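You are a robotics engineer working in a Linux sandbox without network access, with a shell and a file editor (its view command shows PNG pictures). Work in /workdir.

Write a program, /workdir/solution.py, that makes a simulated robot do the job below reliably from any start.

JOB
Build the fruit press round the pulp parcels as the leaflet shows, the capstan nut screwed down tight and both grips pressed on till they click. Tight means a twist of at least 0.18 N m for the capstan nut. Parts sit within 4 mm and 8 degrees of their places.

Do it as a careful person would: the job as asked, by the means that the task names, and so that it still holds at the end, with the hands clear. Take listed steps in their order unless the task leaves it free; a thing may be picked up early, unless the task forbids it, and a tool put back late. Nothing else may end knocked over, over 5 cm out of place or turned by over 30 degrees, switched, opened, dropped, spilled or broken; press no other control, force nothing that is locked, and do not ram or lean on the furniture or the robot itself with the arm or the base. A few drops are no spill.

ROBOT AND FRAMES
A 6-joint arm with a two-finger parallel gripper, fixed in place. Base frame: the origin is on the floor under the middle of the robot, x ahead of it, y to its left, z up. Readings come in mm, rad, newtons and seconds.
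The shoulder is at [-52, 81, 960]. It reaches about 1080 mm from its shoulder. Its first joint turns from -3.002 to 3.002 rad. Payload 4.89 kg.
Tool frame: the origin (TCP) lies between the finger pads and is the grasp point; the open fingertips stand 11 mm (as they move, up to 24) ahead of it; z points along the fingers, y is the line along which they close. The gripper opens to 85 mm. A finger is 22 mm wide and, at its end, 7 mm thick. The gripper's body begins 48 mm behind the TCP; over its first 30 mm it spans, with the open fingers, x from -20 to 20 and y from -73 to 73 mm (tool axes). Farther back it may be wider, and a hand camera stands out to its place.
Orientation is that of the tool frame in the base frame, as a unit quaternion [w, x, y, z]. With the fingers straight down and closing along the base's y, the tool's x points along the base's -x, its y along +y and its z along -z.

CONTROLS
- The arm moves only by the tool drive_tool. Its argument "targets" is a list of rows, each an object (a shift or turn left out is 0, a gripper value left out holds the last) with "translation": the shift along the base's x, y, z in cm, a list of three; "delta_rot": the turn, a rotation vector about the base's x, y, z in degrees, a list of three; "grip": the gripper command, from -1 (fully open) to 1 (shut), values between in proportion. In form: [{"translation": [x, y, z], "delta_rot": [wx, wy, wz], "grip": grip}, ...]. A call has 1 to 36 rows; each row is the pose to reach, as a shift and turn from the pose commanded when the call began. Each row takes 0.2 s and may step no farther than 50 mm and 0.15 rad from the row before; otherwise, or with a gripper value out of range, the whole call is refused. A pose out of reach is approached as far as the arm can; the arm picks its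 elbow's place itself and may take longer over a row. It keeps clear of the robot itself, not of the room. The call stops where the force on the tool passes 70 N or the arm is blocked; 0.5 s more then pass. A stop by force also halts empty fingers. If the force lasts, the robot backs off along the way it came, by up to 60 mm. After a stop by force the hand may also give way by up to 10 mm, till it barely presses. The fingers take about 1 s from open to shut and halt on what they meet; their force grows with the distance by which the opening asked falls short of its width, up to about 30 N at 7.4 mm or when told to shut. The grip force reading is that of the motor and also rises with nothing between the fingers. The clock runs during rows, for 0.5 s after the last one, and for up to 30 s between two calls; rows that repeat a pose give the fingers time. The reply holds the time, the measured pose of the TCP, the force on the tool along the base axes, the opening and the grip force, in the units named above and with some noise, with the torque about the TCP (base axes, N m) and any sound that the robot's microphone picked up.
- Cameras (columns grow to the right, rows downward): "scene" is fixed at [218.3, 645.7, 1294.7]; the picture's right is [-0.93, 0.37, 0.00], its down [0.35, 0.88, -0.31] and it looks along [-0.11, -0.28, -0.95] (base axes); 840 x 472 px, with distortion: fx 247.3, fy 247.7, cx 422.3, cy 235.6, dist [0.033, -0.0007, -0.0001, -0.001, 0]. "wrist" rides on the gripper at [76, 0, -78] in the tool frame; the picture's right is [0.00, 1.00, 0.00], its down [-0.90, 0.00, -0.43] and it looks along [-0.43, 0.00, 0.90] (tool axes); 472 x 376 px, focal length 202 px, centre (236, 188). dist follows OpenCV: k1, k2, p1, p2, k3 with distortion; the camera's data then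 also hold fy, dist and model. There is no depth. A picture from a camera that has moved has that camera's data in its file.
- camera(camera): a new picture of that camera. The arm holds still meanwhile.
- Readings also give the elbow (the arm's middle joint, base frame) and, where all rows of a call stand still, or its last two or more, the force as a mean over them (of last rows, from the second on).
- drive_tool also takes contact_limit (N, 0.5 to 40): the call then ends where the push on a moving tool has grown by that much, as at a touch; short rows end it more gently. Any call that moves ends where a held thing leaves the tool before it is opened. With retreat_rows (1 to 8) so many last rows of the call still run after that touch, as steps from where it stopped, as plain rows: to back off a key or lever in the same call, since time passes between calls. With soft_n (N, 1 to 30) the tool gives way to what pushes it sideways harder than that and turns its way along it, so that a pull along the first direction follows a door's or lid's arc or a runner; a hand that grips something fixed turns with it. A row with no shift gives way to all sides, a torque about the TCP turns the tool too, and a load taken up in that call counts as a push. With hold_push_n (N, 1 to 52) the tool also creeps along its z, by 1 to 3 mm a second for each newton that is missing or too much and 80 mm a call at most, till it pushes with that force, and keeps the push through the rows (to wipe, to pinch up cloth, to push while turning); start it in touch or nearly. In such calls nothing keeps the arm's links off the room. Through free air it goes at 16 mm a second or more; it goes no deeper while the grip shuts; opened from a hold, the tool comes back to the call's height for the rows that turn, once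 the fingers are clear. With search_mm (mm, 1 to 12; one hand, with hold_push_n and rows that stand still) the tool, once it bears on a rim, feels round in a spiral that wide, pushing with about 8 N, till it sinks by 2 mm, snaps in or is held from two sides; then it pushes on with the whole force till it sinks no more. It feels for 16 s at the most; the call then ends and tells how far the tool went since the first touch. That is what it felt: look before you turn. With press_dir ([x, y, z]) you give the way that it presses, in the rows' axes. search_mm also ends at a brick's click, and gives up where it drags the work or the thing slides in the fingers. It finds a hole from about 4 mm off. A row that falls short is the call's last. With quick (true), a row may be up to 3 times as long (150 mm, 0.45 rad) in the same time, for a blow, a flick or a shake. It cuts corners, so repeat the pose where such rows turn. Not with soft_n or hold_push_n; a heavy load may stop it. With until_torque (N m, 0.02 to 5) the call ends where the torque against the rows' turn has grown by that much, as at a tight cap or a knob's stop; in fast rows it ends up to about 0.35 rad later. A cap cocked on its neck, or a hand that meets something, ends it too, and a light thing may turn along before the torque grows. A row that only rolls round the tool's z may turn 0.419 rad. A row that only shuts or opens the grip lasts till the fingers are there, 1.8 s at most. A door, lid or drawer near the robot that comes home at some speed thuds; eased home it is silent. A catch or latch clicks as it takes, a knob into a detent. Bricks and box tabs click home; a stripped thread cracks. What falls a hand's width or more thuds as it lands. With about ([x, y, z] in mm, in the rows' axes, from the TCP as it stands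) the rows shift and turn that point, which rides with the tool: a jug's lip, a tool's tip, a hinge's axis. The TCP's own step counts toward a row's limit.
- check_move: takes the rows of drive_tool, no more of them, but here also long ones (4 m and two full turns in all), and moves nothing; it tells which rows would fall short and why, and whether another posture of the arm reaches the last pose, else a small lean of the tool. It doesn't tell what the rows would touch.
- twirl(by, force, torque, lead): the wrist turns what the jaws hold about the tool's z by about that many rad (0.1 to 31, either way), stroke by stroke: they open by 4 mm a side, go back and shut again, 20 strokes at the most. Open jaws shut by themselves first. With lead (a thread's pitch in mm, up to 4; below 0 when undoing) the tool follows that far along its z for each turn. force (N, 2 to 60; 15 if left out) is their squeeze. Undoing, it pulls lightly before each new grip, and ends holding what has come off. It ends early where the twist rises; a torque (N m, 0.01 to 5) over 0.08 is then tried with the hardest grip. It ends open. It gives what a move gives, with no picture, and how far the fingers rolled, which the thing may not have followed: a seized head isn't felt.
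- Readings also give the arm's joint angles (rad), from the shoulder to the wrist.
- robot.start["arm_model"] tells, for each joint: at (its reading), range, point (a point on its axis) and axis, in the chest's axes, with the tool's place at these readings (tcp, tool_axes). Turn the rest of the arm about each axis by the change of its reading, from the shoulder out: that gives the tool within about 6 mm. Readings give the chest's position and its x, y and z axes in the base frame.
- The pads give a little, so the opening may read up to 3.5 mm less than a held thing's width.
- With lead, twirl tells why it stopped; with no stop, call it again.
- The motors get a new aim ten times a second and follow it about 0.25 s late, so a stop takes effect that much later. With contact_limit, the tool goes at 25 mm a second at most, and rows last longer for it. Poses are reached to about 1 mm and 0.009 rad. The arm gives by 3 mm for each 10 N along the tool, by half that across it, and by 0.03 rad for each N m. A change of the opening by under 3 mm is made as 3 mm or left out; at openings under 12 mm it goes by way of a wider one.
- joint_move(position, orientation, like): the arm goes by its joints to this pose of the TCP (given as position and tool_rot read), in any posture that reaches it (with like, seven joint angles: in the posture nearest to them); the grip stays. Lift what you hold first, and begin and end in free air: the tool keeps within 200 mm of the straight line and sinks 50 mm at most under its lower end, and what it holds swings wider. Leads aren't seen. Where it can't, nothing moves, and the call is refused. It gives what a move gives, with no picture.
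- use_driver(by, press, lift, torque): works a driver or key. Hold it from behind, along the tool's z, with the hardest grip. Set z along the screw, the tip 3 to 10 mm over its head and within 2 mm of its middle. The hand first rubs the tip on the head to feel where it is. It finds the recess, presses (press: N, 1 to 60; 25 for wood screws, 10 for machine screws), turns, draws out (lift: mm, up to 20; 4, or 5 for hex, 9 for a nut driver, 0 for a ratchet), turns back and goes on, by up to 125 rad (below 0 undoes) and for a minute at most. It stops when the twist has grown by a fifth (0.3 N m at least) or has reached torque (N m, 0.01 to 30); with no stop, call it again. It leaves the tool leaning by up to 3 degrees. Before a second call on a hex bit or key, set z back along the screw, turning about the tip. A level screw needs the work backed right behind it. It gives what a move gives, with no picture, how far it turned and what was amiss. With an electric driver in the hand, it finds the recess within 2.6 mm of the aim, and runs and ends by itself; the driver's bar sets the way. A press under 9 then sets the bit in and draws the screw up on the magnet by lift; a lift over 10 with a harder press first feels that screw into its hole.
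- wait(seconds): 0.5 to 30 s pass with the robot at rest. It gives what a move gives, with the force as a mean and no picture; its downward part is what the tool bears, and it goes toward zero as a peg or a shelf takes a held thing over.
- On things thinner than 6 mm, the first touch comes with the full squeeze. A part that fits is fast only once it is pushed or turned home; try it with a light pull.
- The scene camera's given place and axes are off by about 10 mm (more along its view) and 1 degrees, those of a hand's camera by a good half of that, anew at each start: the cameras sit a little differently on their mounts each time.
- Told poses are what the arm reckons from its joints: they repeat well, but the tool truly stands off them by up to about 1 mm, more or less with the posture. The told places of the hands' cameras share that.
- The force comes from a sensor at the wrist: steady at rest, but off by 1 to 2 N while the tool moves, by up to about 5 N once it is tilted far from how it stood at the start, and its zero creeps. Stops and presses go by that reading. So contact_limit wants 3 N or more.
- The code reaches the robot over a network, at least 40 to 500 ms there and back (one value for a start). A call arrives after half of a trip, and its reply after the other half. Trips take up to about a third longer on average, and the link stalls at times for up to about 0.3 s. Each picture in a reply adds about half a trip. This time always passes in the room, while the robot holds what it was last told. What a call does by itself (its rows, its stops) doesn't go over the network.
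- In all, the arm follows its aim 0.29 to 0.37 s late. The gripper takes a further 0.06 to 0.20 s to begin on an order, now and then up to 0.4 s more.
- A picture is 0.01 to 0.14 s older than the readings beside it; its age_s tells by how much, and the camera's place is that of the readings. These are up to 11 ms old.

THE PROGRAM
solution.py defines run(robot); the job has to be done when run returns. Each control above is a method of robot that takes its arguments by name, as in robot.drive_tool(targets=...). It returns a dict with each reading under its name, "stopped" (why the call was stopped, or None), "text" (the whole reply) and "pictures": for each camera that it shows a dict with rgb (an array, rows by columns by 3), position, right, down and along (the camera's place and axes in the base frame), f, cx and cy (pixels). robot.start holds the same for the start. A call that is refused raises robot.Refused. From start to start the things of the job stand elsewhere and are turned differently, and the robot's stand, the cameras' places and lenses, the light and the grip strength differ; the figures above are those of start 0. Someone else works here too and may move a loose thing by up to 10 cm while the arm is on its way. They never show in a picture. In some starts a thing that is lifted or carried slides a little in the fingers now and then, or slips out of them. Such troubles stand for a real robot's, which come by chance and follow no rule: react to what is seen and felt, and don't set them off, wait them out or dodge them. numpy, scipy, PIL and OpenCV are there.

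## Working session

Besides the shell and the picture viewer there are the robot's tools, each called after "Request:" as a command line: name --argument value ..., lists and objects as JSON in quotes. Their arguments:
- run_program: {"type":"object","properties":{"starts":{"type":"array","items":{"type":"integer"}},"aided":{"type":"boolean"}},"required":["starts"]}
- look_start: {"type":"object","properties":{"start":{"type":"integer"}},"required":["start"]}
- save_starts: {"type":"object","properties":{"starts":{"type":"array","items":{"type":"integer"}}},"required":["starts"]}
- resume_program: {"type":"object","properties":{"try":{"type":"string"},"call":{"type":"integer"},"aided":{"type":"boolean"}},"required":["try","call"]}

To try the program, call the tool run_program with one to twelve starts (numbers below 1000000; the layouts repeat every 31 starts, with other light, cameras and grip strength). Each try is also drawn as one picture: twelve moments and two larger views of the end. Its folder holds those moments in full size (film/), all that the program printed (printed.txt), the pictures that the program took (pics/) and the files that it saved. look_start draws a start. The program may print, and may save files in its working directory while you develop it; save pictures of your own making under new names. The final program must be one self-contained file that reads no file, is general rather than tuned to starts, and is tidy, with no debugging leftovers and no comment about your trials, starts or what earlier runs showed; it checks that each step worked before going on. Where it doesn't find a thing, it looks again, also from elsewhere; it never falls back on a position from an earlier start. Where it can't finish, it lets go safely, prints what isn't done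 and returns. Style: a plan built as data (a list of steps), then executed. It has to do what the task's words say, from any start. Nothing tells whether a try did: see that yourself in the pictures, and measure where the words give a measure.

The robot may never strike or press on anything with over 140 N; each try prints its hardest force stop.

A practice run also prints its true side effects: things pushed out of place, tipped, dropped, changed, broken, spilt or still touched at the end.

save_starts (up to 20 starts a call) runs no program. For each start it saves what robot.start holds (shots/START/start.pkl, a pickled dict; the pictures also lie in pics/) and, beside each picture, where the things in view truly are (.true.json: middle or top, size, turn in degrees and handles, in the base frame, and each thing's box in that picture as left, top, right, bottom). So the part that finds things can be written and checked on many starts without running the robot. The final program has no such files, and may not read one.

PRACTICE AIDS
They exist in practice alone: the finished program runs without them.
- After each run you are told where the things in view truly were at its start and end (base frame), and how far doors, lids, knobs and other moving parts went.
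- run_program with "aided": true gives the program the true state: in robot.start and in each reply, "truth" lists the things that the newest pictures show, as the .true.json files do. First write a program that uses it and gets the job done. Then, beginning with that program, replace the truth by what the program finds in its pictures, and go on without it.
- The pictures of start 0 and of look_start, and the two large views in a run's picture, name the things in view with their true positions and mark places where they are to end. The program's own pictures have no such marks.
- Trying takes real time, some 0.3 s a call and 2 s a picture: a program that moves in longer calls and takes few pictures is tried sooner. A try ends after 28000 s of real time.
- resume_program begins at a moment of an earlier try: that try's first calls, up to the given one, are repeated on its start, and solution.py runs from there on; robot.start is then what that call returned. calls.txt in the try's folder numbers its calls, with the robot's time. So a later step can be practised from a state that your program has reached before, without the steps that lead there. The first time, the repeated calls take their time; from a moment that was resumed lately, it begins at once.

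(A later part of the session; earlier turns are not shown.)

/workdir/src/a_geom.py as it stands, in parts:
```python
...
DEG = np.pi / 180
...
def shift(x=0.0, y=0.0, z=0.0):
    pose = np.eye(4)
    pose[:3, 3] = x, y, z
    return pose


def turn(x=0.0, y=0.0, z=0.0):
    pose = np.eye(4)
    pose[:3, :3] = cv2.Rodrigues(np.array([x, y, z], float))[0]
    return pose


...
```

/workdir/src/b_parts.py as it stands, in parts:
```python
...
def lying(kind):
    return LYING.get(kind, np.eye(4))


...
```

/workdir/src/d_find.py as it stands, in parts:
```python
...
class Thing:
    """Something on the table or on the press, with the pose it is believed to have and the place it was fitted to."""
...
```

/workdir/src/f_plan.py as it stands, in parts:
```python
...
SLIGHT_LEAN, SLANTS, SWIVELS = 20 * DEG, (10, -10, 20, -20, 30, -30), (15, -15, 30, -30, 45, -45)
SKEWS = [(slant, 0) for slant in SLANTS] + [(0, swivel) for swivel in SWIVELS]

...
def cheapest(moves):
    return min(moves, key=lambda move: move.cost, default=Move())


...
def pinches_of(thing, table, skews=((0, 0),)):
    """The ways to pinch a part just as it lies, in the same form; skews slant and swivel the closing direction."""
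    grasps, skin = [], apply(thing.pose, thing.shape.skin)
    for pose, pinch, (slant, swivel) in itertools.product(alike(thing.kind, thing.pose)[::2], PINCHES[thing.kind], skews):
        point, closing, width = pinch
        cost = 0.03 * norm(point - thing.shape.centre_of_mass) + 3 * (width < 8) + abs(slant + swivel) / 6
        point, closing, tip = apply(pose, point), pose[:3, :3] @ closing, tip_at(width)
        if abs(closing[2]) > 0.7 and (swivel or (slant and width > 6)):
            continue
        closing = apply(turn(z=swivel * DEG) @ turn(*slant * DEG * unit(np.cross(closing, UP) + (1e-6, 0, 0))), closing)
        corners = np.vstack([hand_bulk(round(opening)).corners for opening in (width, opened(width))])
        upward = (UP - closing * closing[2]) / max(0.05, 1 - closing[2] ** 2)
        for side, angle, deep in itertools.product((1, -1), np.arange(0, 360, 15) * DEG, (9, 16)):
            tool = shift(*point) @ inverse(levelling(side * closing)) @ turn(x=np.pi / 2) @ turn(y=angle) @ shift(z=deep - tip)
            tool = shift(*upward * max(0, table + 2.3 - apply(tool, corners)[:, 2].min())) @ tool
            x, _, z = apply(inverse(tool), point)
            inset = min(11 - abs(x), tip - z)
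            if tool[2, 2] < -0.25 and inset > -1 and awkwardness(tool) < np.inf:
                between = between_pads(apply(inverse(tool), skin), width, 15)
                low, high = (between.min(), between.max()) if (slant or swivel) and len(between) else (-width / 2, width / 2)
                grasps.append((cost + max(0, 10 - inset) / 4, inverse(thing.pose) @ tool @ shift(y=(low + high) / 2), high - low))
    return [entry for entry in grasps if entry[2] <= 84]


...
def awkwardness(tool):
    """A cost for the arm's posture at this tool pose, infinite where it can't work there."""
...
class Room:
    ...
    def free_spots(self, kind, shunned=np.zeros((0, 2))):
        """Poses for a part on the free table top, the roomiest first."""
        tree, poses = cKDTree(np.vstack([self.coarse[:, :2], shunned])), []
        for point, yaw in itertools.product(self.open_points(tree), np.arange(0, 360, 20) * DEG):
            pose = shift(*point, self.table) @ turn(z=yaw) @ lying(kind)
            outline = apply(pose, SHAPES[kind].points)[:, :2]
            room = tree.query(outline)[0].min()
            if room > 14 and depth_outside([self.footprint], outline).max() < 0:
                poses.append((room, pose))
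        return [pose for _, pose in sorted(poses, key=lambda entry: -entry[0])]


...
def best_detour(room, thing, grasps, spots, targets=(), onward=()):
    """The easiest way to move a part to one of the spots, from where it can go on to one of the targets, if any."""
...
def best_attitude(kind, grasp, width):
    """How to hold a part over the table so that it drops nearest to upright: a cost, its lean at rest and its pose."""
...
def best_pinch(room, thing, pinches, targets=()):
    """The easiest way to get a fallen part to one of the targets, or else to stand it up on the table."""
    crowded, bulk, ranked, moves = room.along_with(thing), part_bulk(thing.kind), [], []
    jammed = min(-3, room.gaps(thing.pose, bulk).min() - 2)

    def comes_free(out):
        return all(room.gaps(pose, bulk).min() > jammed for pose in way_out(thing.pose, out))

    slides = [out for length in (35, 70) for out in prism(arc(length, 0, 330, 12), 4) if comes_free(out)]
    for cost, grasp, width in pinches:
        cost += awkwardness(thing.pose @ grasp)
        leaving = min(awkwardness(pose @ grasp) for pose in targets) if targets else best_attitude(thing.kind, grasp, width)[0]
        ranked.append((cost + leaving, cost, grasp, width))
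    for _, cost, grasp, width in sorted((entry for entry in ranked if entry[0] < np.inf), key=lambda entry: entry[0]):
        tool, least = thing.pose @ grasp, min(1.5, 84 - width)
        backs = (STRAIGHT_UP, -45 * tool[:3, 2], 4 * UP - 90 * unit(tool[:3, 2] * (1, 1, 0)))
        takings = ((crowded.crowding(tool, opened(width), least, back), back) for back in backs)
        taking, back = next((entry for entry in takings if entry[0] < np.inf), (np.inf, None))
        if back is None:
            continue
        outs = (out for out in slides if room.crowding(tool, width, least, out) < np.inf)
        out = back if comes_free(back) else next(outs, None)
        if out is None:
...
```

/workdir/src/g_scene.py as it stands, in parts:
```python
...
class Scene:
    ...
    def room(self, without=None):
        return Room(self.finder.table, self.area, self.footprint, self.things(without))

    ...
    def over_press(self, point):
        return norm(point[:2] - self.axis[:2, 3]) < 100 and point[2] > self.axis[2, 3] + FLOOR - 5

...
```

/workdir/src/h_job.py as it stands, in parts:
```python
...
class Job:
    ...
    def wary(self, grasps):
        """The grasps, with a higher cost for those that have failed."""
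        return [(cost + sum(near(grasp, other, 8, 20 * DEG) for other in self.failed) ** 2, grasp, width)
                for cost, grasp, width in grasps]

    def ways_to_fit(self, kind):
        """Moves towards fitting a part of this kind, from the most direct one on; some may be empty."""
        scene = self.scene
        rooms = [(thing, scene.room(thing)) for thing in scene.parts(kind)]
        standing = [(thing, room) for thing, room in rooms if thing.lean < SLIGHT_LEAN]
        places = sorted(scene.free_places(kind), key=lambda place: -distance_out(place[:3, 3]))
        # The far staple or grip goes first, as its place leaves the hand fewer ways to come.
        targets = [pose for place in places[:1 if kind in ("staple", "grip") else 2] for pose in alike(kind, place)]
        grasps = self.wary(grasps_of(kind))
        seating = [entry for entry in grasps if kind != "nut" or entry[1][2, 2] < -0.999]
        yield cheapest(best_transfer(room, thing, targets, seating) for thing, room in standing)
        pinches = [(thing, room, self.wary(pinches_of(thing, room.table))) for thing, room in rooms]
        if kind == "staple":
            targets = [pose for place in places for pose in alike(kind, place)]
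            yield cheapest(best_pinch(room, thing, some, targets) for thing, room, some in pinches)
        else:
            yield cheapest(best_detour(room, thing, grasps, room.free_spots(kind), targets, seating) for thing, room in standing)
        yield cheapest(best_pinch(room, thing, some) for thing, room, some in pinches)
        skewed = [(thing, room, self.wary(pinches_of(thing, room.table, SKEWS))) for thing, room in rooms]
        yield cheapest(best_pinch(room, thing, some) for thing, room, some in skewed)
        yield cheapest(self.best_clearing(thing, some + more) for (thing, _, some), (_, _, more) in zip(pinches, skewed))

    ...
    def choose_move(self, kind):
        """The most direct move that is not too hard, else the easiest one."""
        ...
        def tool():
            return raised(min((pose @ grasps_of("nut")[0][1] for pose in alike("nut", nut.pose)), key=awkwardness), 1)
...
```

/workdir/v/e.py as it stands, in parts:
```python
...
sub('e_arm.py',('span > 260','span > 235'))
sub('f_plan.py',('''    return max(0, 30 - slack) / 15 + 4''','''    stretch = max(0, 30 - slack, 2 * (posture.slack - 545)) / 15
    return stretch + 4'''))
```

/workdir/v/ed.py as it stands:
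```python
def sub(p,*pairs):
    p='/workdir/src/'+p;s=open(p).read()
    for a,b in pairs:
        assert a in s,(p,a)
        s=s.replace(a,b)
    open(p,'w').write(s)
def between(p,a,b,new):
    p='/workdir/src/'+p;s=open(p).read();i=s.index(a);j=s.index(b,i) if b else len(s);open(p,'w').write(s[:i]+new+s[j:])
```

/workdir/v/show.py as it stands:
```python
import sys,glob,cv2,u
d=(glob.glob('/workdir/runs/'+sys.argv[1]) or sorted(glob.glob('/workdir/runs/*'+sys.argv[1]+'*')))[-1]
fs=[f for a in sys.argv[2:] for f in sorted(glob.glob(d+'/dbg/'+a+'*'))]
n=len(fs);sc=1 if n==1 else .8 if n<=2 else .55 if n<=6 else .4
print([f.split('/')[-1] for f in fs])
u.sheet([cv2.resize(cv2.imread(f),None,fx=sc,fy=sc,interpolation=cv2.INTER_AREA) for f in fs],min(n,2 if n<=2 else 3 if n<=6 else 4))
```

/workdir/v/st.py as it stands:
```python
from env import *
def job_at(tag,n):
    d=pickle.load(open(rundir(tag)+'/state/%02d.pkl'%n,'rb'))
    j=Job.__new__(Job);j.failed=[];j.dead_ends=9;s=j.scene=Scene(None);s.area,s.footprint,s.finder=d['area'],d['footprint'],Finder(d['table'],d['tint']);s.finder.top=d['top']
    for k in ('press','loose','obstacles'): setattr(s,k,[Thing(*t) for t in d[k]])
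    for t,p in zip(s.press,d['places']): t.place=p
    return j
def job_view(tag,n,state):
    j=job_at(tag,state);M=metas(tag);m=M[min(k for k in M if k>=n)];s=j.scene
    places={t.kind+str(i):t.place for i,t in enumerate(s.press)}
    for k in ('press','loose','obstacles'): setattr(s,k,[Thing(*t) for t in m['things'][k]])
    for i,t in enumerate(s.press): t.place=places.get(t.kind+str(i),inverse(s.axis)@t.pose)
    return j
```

```bash
cd /workdir; grep -E 'DROP|!!!!!|fallen| move |=====' runs/039_start40/log.txt | awk '/first locking/{f=1} /first pressing board/{f=0} f' | grep -v ===== | cut -c1-175 | head -75
```

```text
[180 424s] move staple lean 0 cost 2.4 tilt 14 cam low w 35 back [0. 0. 0.] -> press tilt 14 lean 0 at [ 572. -305.  769.] r 596 cpu 0.1
[188 440s] DROP staple row 6/21 bottom 75 from axis 252
[189 442s] !!!!! Setback the arm was stopped: test drop
[198 459s] fallen staple score 1.09 lean 92 bottom 0.0 at [ 655. -269.  744.] up [-0. -1. -0.] cpu 4
[198 459s] move staple lean 0 cost 3.1 tilt 14 cam high w 35 back [0. 0. 0.] -> press tilt 14 lean 0 at [ 547. -337.  769.] r 592 cpu 0.1
[215 499s] move staple lean 92 cost 32.9 tilt 0 cam low w 39 back [0. 0. 0.] -> [720. 305. 745.] tilt 0 lean 93 at [ 655. -269.  744.] r 653 cpu 1.2
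[221 514s] DROP staple row 4/5 bottom 20 from axis 282
[222 515s] !!!!! Setback the staple did not come up with the hand
[231 533s] fallen staple score 1.11 lean 92 bottom 0.0 at [ 654. -270.  744.] up [ 0. -1. -0.] cpu 1
[231 533s] move staple lean 92 cost 29.6 tilt 20 cam high w 35 back [0. 0. 0.] -> [662. 323. 743.] tilt 18 lean 90 at [ 654. -270.  744.] r 652 cpu 0.5
[251 580s] fallen staple score 1.17 lean 90 bottom 0.0 at [656. 301. 743.] up [-0. -1. -0.] cpu 1
[251 580s] move staple lean 90 cost 24.5 tilt 9 cam low w 35 back [0. 0. 0.] -> [646. 323. 743.] tilt 8 lean 90 at [656. 301. 743.] r 667 cpu 1.4
[271 623s] fallen staple score 1.11 lean 90 bottom 0.0 at [624. 327. 743.] up [ 0. -1. -0.] cpu 1
[271 623s] move staple lean 90 cost 25.1 tilt 35 cam low w 35 back [0. 0. 0.] -> [630. 351. 743.] tilt 35 lean 90 at [624. 327. 743.] r 652 cpu 1.7
[291 663s] fallen staple score 1.10 lean 90 bottom 0.0 at [623. 326. 743.] up [-0. -1.  0.] cpu 1
[291 663s] move staple lean 90 cost 25.5 tilt 10 cam low w 35 back [0. 0. 0.] -> [632. 373. 743.] tilt 10 lean 90 at [623. 326. 743.] r 651 cpu 1.3
[311 704s] fallen staple score 1.13 lean 89 bottom 0.0 at [608. 376. 743.] up [-0. -1.  0.] cpu 1
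[311 704s] move staple lean 89 cost 25.9 tilt 40 cam high w 35 back [0. 0. 0.] -> [630. 351. 743.] tilt 41 lean 90 at [608. 376. 743.] r 664 cpu 1.4
[333 761s] fallen staple score 1.10 lean 92 bottom 0.0 at [622. 328. 744.] up [-0. -1. -0.] cpu 1
[333 761s] move staple lean 92 cost 26.1 tilt 20 cam high w 35 back [0. 0. 0.] -> [632. 373. 743.] tilt 18 lean 90 at [622. 328. 744.] r 650 cpu 1.3
[347 794s] !!!!! Setback the staple could not be brought to the press
[356 815s] fallen staple score 1.07 lean 91 bottom 0.0 at [609. 378. 744.] up [ 0. -1. -0.] cpu 1
[356 815s] move staple lean 91 cost 26.2 tilt 36 cam low w 35 back [0. 0. 0.] -> [630. 351. 743.] tilt 35 lean 90 at [609. 378. 744.] r 667 cpu 0.4
[376 855s] fallen staple score 1.13 lean 91 bottom 0.0 at [622. 326. 743.] up [-0. -1. -0.] cpu 1
[376 855s] move staple lean 91 cost 26.5 tilt 8 cam low w 35 back [0. 0. 0.] -> [632. 373. 743.] tilt 9 lean 90 at [622. 326. 743.] r 650 cpu 1.4
[397 904s] fallen staple score 1.10 lean 90 bottom 0.0 at [609. 377. 743.] up [-0. -1.  0.] cpu 1
[397 904s] move staple lean 90 cost 26.8 tilt 25 cam high w 35 back [0. 0. 0.] -> [662. 323. 743.] tilt 25 lean 90 at [609. 377. 743.] r 666 cpu 1.3
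[417 945s] fallen staple score 1.08 lean 91 bottom 0.0 at [653. 298. 744.] up [-0. -1. -0.] cpu 1
[417 945s] move staple lean 91 cost 27.6 tilt 21 cam high w 35 back [0. 0. 0.] -> [632. 373. 743.] tilt 23 lean 90 at [653. 298. 744.] r 664 cpu 1.3
[425 962s] !!!!! Setback the arm was stopped: stopped in row 4: the held thing left the tool; the commanded pose is now the measured one
[434 980s] fallen staple score 1.16 lean 90 bottom 0.0 at [653. 299. 743.] up [ 0. -1. -0.] cpu 3
[434 980s] move staple lean 90 cost 28.2 tilt 22 cam low w 35 back [0. 0. 0.] -> [632. 373. 743.] tilt 23 lean 90 at [653. 299. 743.] r 664 cpu 0.4
[455 1032s] fallen staple score 1.09 lean 90 bottom 0.0 at [610. 377. 743.] up [ 0. -1.  0.] cpu 1
[455 1032s] move staple lean 90 cost 26.9 tilt 41 cam high w 35 back [0. 0. 0.] -> [630. 351. 743.] tilt 41 lean 90 at [610. 377. 743.] r 667 cpu 1.2
[476 1088s] fallen staple score 1.06 lean 90 bottom 0.0 at [622. 327. 744.] up [-0. -1.  0.] cpu 1
[476 1088s] move staple lean 90 cost 28.5 tilt 10 cam low w 35 back [0. 0. 0.] -> [632. 373. 743.] tilt 10 lean 90 at [622. 327. 744.] r 650 cpu 1.4
[496 1129s] fallen staple score 1.13 lean 90 bottom 0.0 at [607. 376. 743.] up [-0. -1.  0.] cpu 1
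[496 1129s] move staple lean 90 cost 28.9 tilt 33 cam low w 35 back [0. 0. 0.] -> [662. 323. 743.] tilt 33 lean 90 at [607. 376. 743.] r 664 cpu 1.4
[518 1184s] fallen staple score 1.16 lean 95 bottom 0.0 at [654. 300. 745.] up [ 0.  -1.  -0.1] cpu 1
[518 1184s] move staple lean 95 cost 28.7 tilt 50 cam high w 35 back [0. 0. 0.] -> [632. 373. 746.] tilt 52 lean 93 at [654. 300. 745.] r 665 cpu 1.2
[538 1226s] fallen staple score 1.05 lean 91 bottom 0.0 at [609. 377. 743.] up [ 0. -1. -0.] cpu 1
[538 1226s] move staple lean 91 cost 29.0 tilt 34 cam low w 35 back [0. 0. 0.] -> [630. 351. 743.] tilt 33 lean 90 at [609. 377. 743.] r 666 cpu 1.2
[551 1251s] !!!!! Setback the staple could not be brought to the press
[560 1270s] fallen staple score 1.16 lean 89 bottom 0.0 at [623. 327. 743.] up [-0. -1.  0.] cpu 1
[560 1270s] move staple lean 89 cost 29.5 tilt 51 cam high w 35 back [0. 0. 0.] -> [632. 373. 744.] tilt 51 lean 90 at [623. 327. 743.] r 651 cpu 0.4
[566 1286s] !!!!! Setback the staple did not come up with the hand
[575 1305s] fallen staple score 1.14 lean 93 bottom 0.0 at [622. 325. 744.] up [-0.  -1.  -0.1] cpu 1
[575 1305s] move staple lean 93 cost 29.2 tilt 9 cam high w 35 back [0. 0. 0.] -> [632. 373. 746.] tilt 9 lean 93 at [622. 325. 744.] r 649 cpu 0.4
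[595 1348s] fallen staple score 1.07 lean 90 bottom 0.0 at [606. 378. 743.] up [ 0. -1.  0.] cpu 1
[595 1348s] move staple lean 90 cost 29.9 tilt 40 cam high w 35 back [0. 0. 0.] -> [630. 351. 743.] tilt 40 lean 90 at [606. 378. 743.] r 664 cpu 1.3
[616 1401s] fallen staple score 1.11 lean 91 bottom 0.0 at [623. 328. 743.] up [-0. -1. -0.] cpu 1
[616 1401s] move staple lean 91 cost 31.1 tilt 5 cam high w 39 back [0. 0. 0.] -> [632. 373. 743.] tilt 4 lean 90 at [623. 328. 743.] r 651 cpu 1.9
[637 1451s] fallen staple score 1.11 lean 90 bottom 0.0 at [608. 377. 743.] up [-0. -1. -0.] cpu 1
[637 1451s] move staple lean 90 cost 32.1 tilt 35 cam low w 35 back [0. 0. 0.] -> [662. 323. 743.] tilt 35 lean 90 at [608. 377. 743.] r 666 cpu 2.4
[645 1479s] !!!!! Setback the arm was stopped: stopped in row 36: the held thing left the tool; the commanded pose is now the measured one
[654 1499s] fallen staple score 1.13 lean 88 bottom 0.0 at [597. 312. 743.] up [-0. -1.  0.] cpu 4
[654 1499s] move staple lean 88 cost 31.5 tilt 47 cam low w 35 back [0. 0. 0.] -> [599. 315. 744.] tilt 44 lean 90 at [597. 312. 743.] r 621 cpu 0.5
[674 1544s] fallen staple score 1.14 lean 93 bottom 0.0 at [591. 292. 744.] up [-0. -1. -0.] cpu 1
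[674 1544s] move staple lean 93 cost 31.5 tilt 6 cam high w 39 back [0. 0. 0.] -> [632. 373. 743.] tilt 8 lean 90 at [591. 292. 744.] r 606 cpu 2.3
[694 1590s] fallen staple score 1.11 lean 91 bottom 0.0 at [607. 377. 743.] up [-0. -1. -0.] cpu 1
[694 1590s] move staple lean 91 cost 31.7 tilt 8 cam high w 39 back [0. 0. 0.] -> [630. 351. 743.] tilt 9 lean 90 at [607. 377. 743.] r 664 cpu 2.4
[714 1630s] fallen staple score 1.06 lean 92 bottom 0.0 at [621. 326. 744.] up [ 0. -1. -0.] cpu 1
[714 1630s] move staple lean 92 cost 32.6 tilt 51 cam high w 35 back [0. 0. 0.] -> [632. 373. 744.] tilt 53 lean 90 at [621. 326. 744.] r 649 cpu 2.3
[734 1674s] fallen staple score 1.13 lean 89 bottom 0.0 at [608. 377. 743.] up [-0. -1.  0.] cpu 1
[734 1674s] move staple lean 89 cost 18.4 tilt 57 cam high w 35 back [0. 0. 0.] -> press tilt 32 lean 0 at [608. 377. 743.] r 665 cpu 1.3
[737 1686s] !!!!! Setback the staple needs another grasp
[739 1690s] move staple lean 91 cost 33.0 tilt 55 cam high w 37 back [0. 0. 0.] -> [630. 351. 743.] tilt 54 lean 90 at [608. 377. 742.] r 666 cpu 0.9
[760 1741s] fallen staple score 1.14 lean 91 bottom 0.0 at [623. 327. 744.] up [-0.1 -1.  -0. ] cpu 1
[760 1741s] move staple lean 91 cost 33.2 tilt 24 cam low w 40 back [0. 0. 0.] -> [632. 373. 743.] tilt 22 lean 90 at [623. 327. 744.] r 651 cpu 2.2
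[767 1759s] !!!!! Setback the fingers missed the staple
[776 1778s] fallen staple score 1.08 lean 91 bottom 0.0 at [637. 319. 743.] up [ 0. -1. -0.] cpu 4
[776 1778s] move staple lean 91 cost 33.2 tilt 44 cam low w 40 back [0. 0. 0.] -> [632. 373. 743.] tilt 43 lean 90 at [637. 319. 743.] r 659 cpu 1.1
[783 1796s] !!!!! Setback the fingers missed the staple
[792 1816s] fallen staple score 1.09 lean 91 bottom 0.0 at [659. 326. 744.] up [ 0.  1. -0.] cpu 4
[792 1816s] move staple lean 91 cost 24.5 tilt 10 cam low w 35 back [0. 0. 0.] -> [632. 373. 743.] tilt 9 lean 90 at [659. 326. 744.] r 682 cpu 0.5
```

```bash
cd /workdir/v; python3 - <<'E'
from ed import *
sub('f_plan.py',
('''            if tool[2, 2] < -0.25 and inset > -1 and awkwardness(tool) < np.inf:''','''            if tool[2, 2] < -0.25 and inset > -1 and (len(skews) == 1 or awkwardness(tool) < np.inf):'''),
('''        cost += awkwardness(thing.pose @ grasp)
        leaving = min(awkwardness(pose @ grasp) for pose in targets) if targets else best_attitude(thing.kind, grasp, width)[0]
        ranked.append((cost + leaving, cost, grasp, width))
''','''        cost += awkwardness(thing.pose @ grasp)
        if cost < np.inf:
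            leaving = min(awkwardness(pose @ grasp) for pose in targets) if targets else best_attitude(thing.kind, grasp, width)[0]
            ranked.append((cost + leaving, cost, grasp, width))
'''),
('''            pose = shift(*point, self.table) @ turn(z=yaw) @ lying(kind)
            outline''','''            pose = shift(*point, self.table) @ turn(z=yaw) @ (FLAT_STAPLE if kind == "staple" else lying(kind))
            outline'''),
('''SKEWS = [(slant, 0)''','''FLAT_STAPLE = shift(0, 25, 3.6) @ turn(x=np.pi / 2)
SKEWS = [(slant, 0)'''))
sub('h_job.py',
('''            yield cheapest(best_pinch(room, thing, some, targets) for thing, room, some in pinches)
''','''            yield cheapest(best_pinch(room, thing, some, targets) for thing, room, some in pinches)
            flat = self.wary(pinches_of(Thing(kind, FLAT_STAPLE), 0.0))
            yield cheapest(best_detour(room, thing, some, room.free_spots(kind), targets, flat) for thing, room, some in pinches)
'''))
E
cat > t37.py <<'E'
from st import *
def show(m,s):
    T=m.source@m.grasp
    return 'cost %.1f w %.0f tilt %.0f -> %s tilt %.0f'%(m.cost,m.width,np.arccos(-T[2,2].clip(-1,1))/DEG,'press' if s.over_press(m.target[:3,3]) else m.target[:3,3].round(),np.arccos(-(m.target@m.grasp)[2,2].clip(-1,1))/DEG)
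if __name__=='__main__':
  for tag,n,state in (('039_start40',217,7),('039_start40',253,7),('039_start40',273,7),('039_start30',245,7)):
    j=job_view(tag,n,state);s=j.scene;t0=time.time()
    if not any(t.kind=='staple' for t in s.loose): j=job_view(tag,n+3,state);s=j.scene
    if tag=='039_start30': j=job_at(tag,7);s=j.scene
    for k in range(3):
        try: m=j.choose_move('staple')
        except Trouble as e: print(e);break
        print(tag,n,show(m,s),'%.0f s'%(time.time()-t0));m.thing.pose=m.target
        if s.over_press(m.target[:3,3]): break
E
OMP_NUM_THREADS=1 python3 t37.py; python3 show.py 039_start30 220_f 245_f 253_f 261_f
```

```text
039_start40 217 cost 35.9 w 39 tilt 0 -> [720. 305. 745.] tilt 0 2 s
039_start40 217 cost 18.8 w 35 tilt 5 -> [669. 387. 743.] tilt 2 4 s
039_start40 217 cost 13.1 w 35 tilt 60 -> press tilt 30 4 s
039_start40 253 cost 18.7 w 35 tilt 9 -> [669. 387. 743.] tilt 8 2 s
039_start40 253 cost 13.1 w 35 tilt 60 -> press tilt 30 2 s
039_start40 273 cost 18.4 w 35 tilt 5 -> [669. 387. 743.] tilt 5 2 s
039_start40 273 cost 13.1 w 35 tilt 60 -> press tilt 30 2 s
there is no way to take hold of the staple
['220_fallen.jpg', '245_fallen.jpg', '253_fallen.jpg', '261_fallen.jpg']
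```

View /workdir/v/t.png

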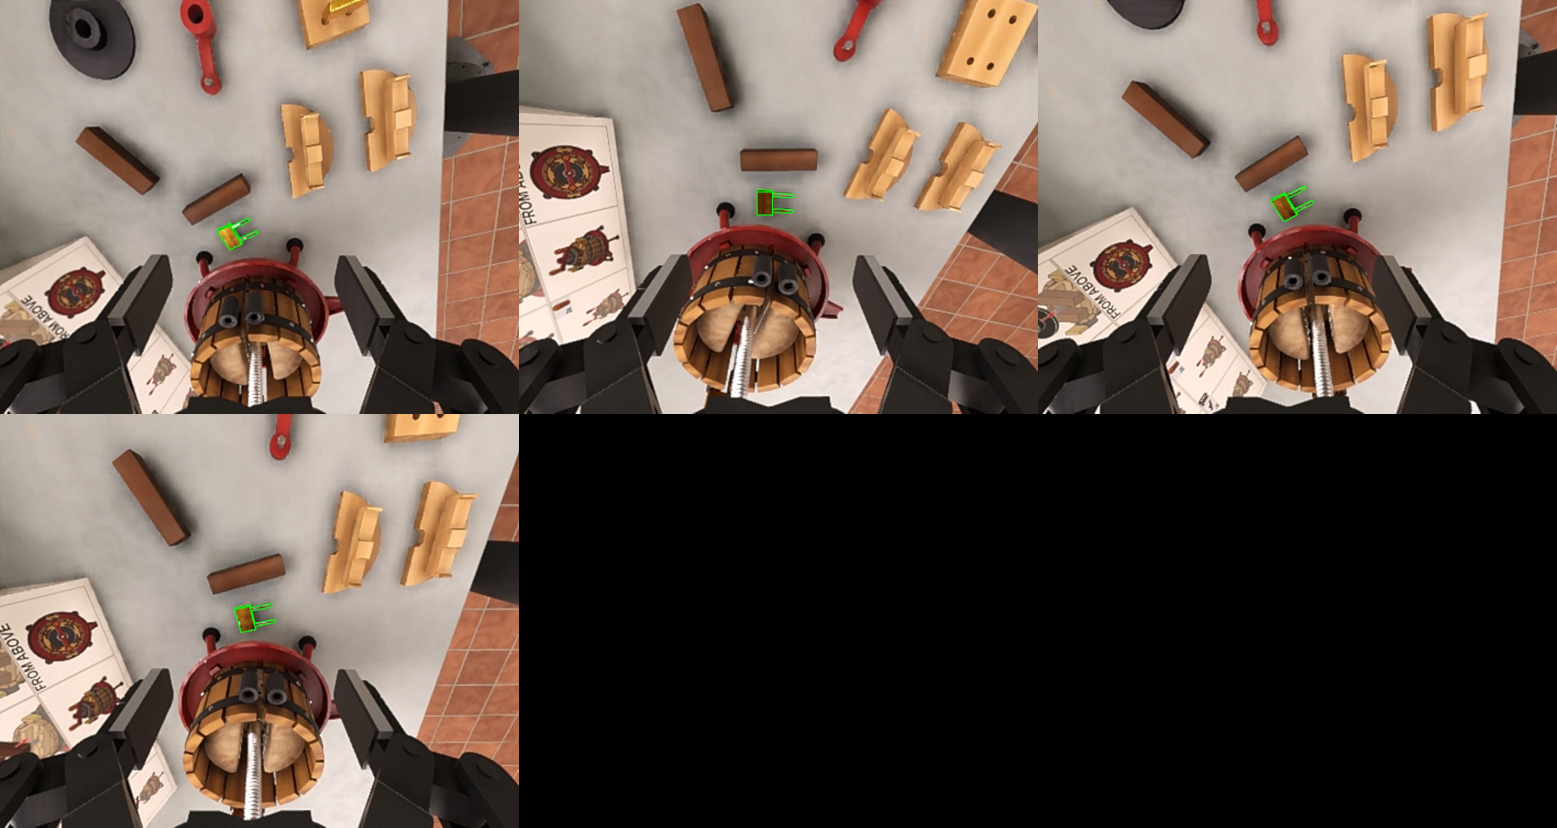

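```bash
cd /workdir; ls; cat build.sh; wc src/*.py
```

```text
__pycache__
build.sh
d16
d9
lg
pics
runs
shots
solution.py
src
src_bak1
src_bak2
src_bak3
src_bak4
src_bak5
src_bak6
src_bak7
start0
v
#!/bin/bash
# ./build.sh final | ./build.sh [STOP] [state.pkl] | EXTRA=src/x.py ./build.sh
cd /workdir; cat src/[a-h]_*.py > solution.py
if [ "$1" != final ]; then
  cat $EXTRA /dev/null src/z_debug.py >> solution.py
  echo "STOP = ${1:-None}" >> solution.py
  if [ -n "$2" ]; then python3 -c "
import pickle,sys;b=open('$2','rb').read();print('RESUME = pickle.loads(%r)'%b);print('resume at call',pickle.loads(b)['call'],file=sys.stderr)" >> solution.py; else echo "RESUME = None" >> solution.py; fi
fi
python3 -m py_compile solution.py
   244   1261   9947 src/a_geom.py
   169   1218   8524 src/b_parts.py
    67    442   3063 src/base.py
   102    667   5767 src/c_fit.py
   387   2749  23118 src/d_find.py
   204   1077   8992 src/e_arm.py
   402   3079  22772 src/f_plan.py
   321   2213  18324 src/g_scene.py
   438   2285  21757 src/h_job.py
    21     45   1212 src/x1.py
    20    177   1452 src/x10.py
    24    199   1541 src/x11.py
    24    202   1503 src/x2.py
    16     75    724 src/x3.py
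     8     33    356 src/x4.py
    25    113   1110 src/x5.py
    19    162   1345 src/x6.py
    35    298   1950 src/x7.py
    18     92    874 src/x8.py
    44    395   3170 src/x9.py
     2     56    329 src/xd.py
   108   1038   8262 src/z_debug.py
  2698  17876 146092 total
```

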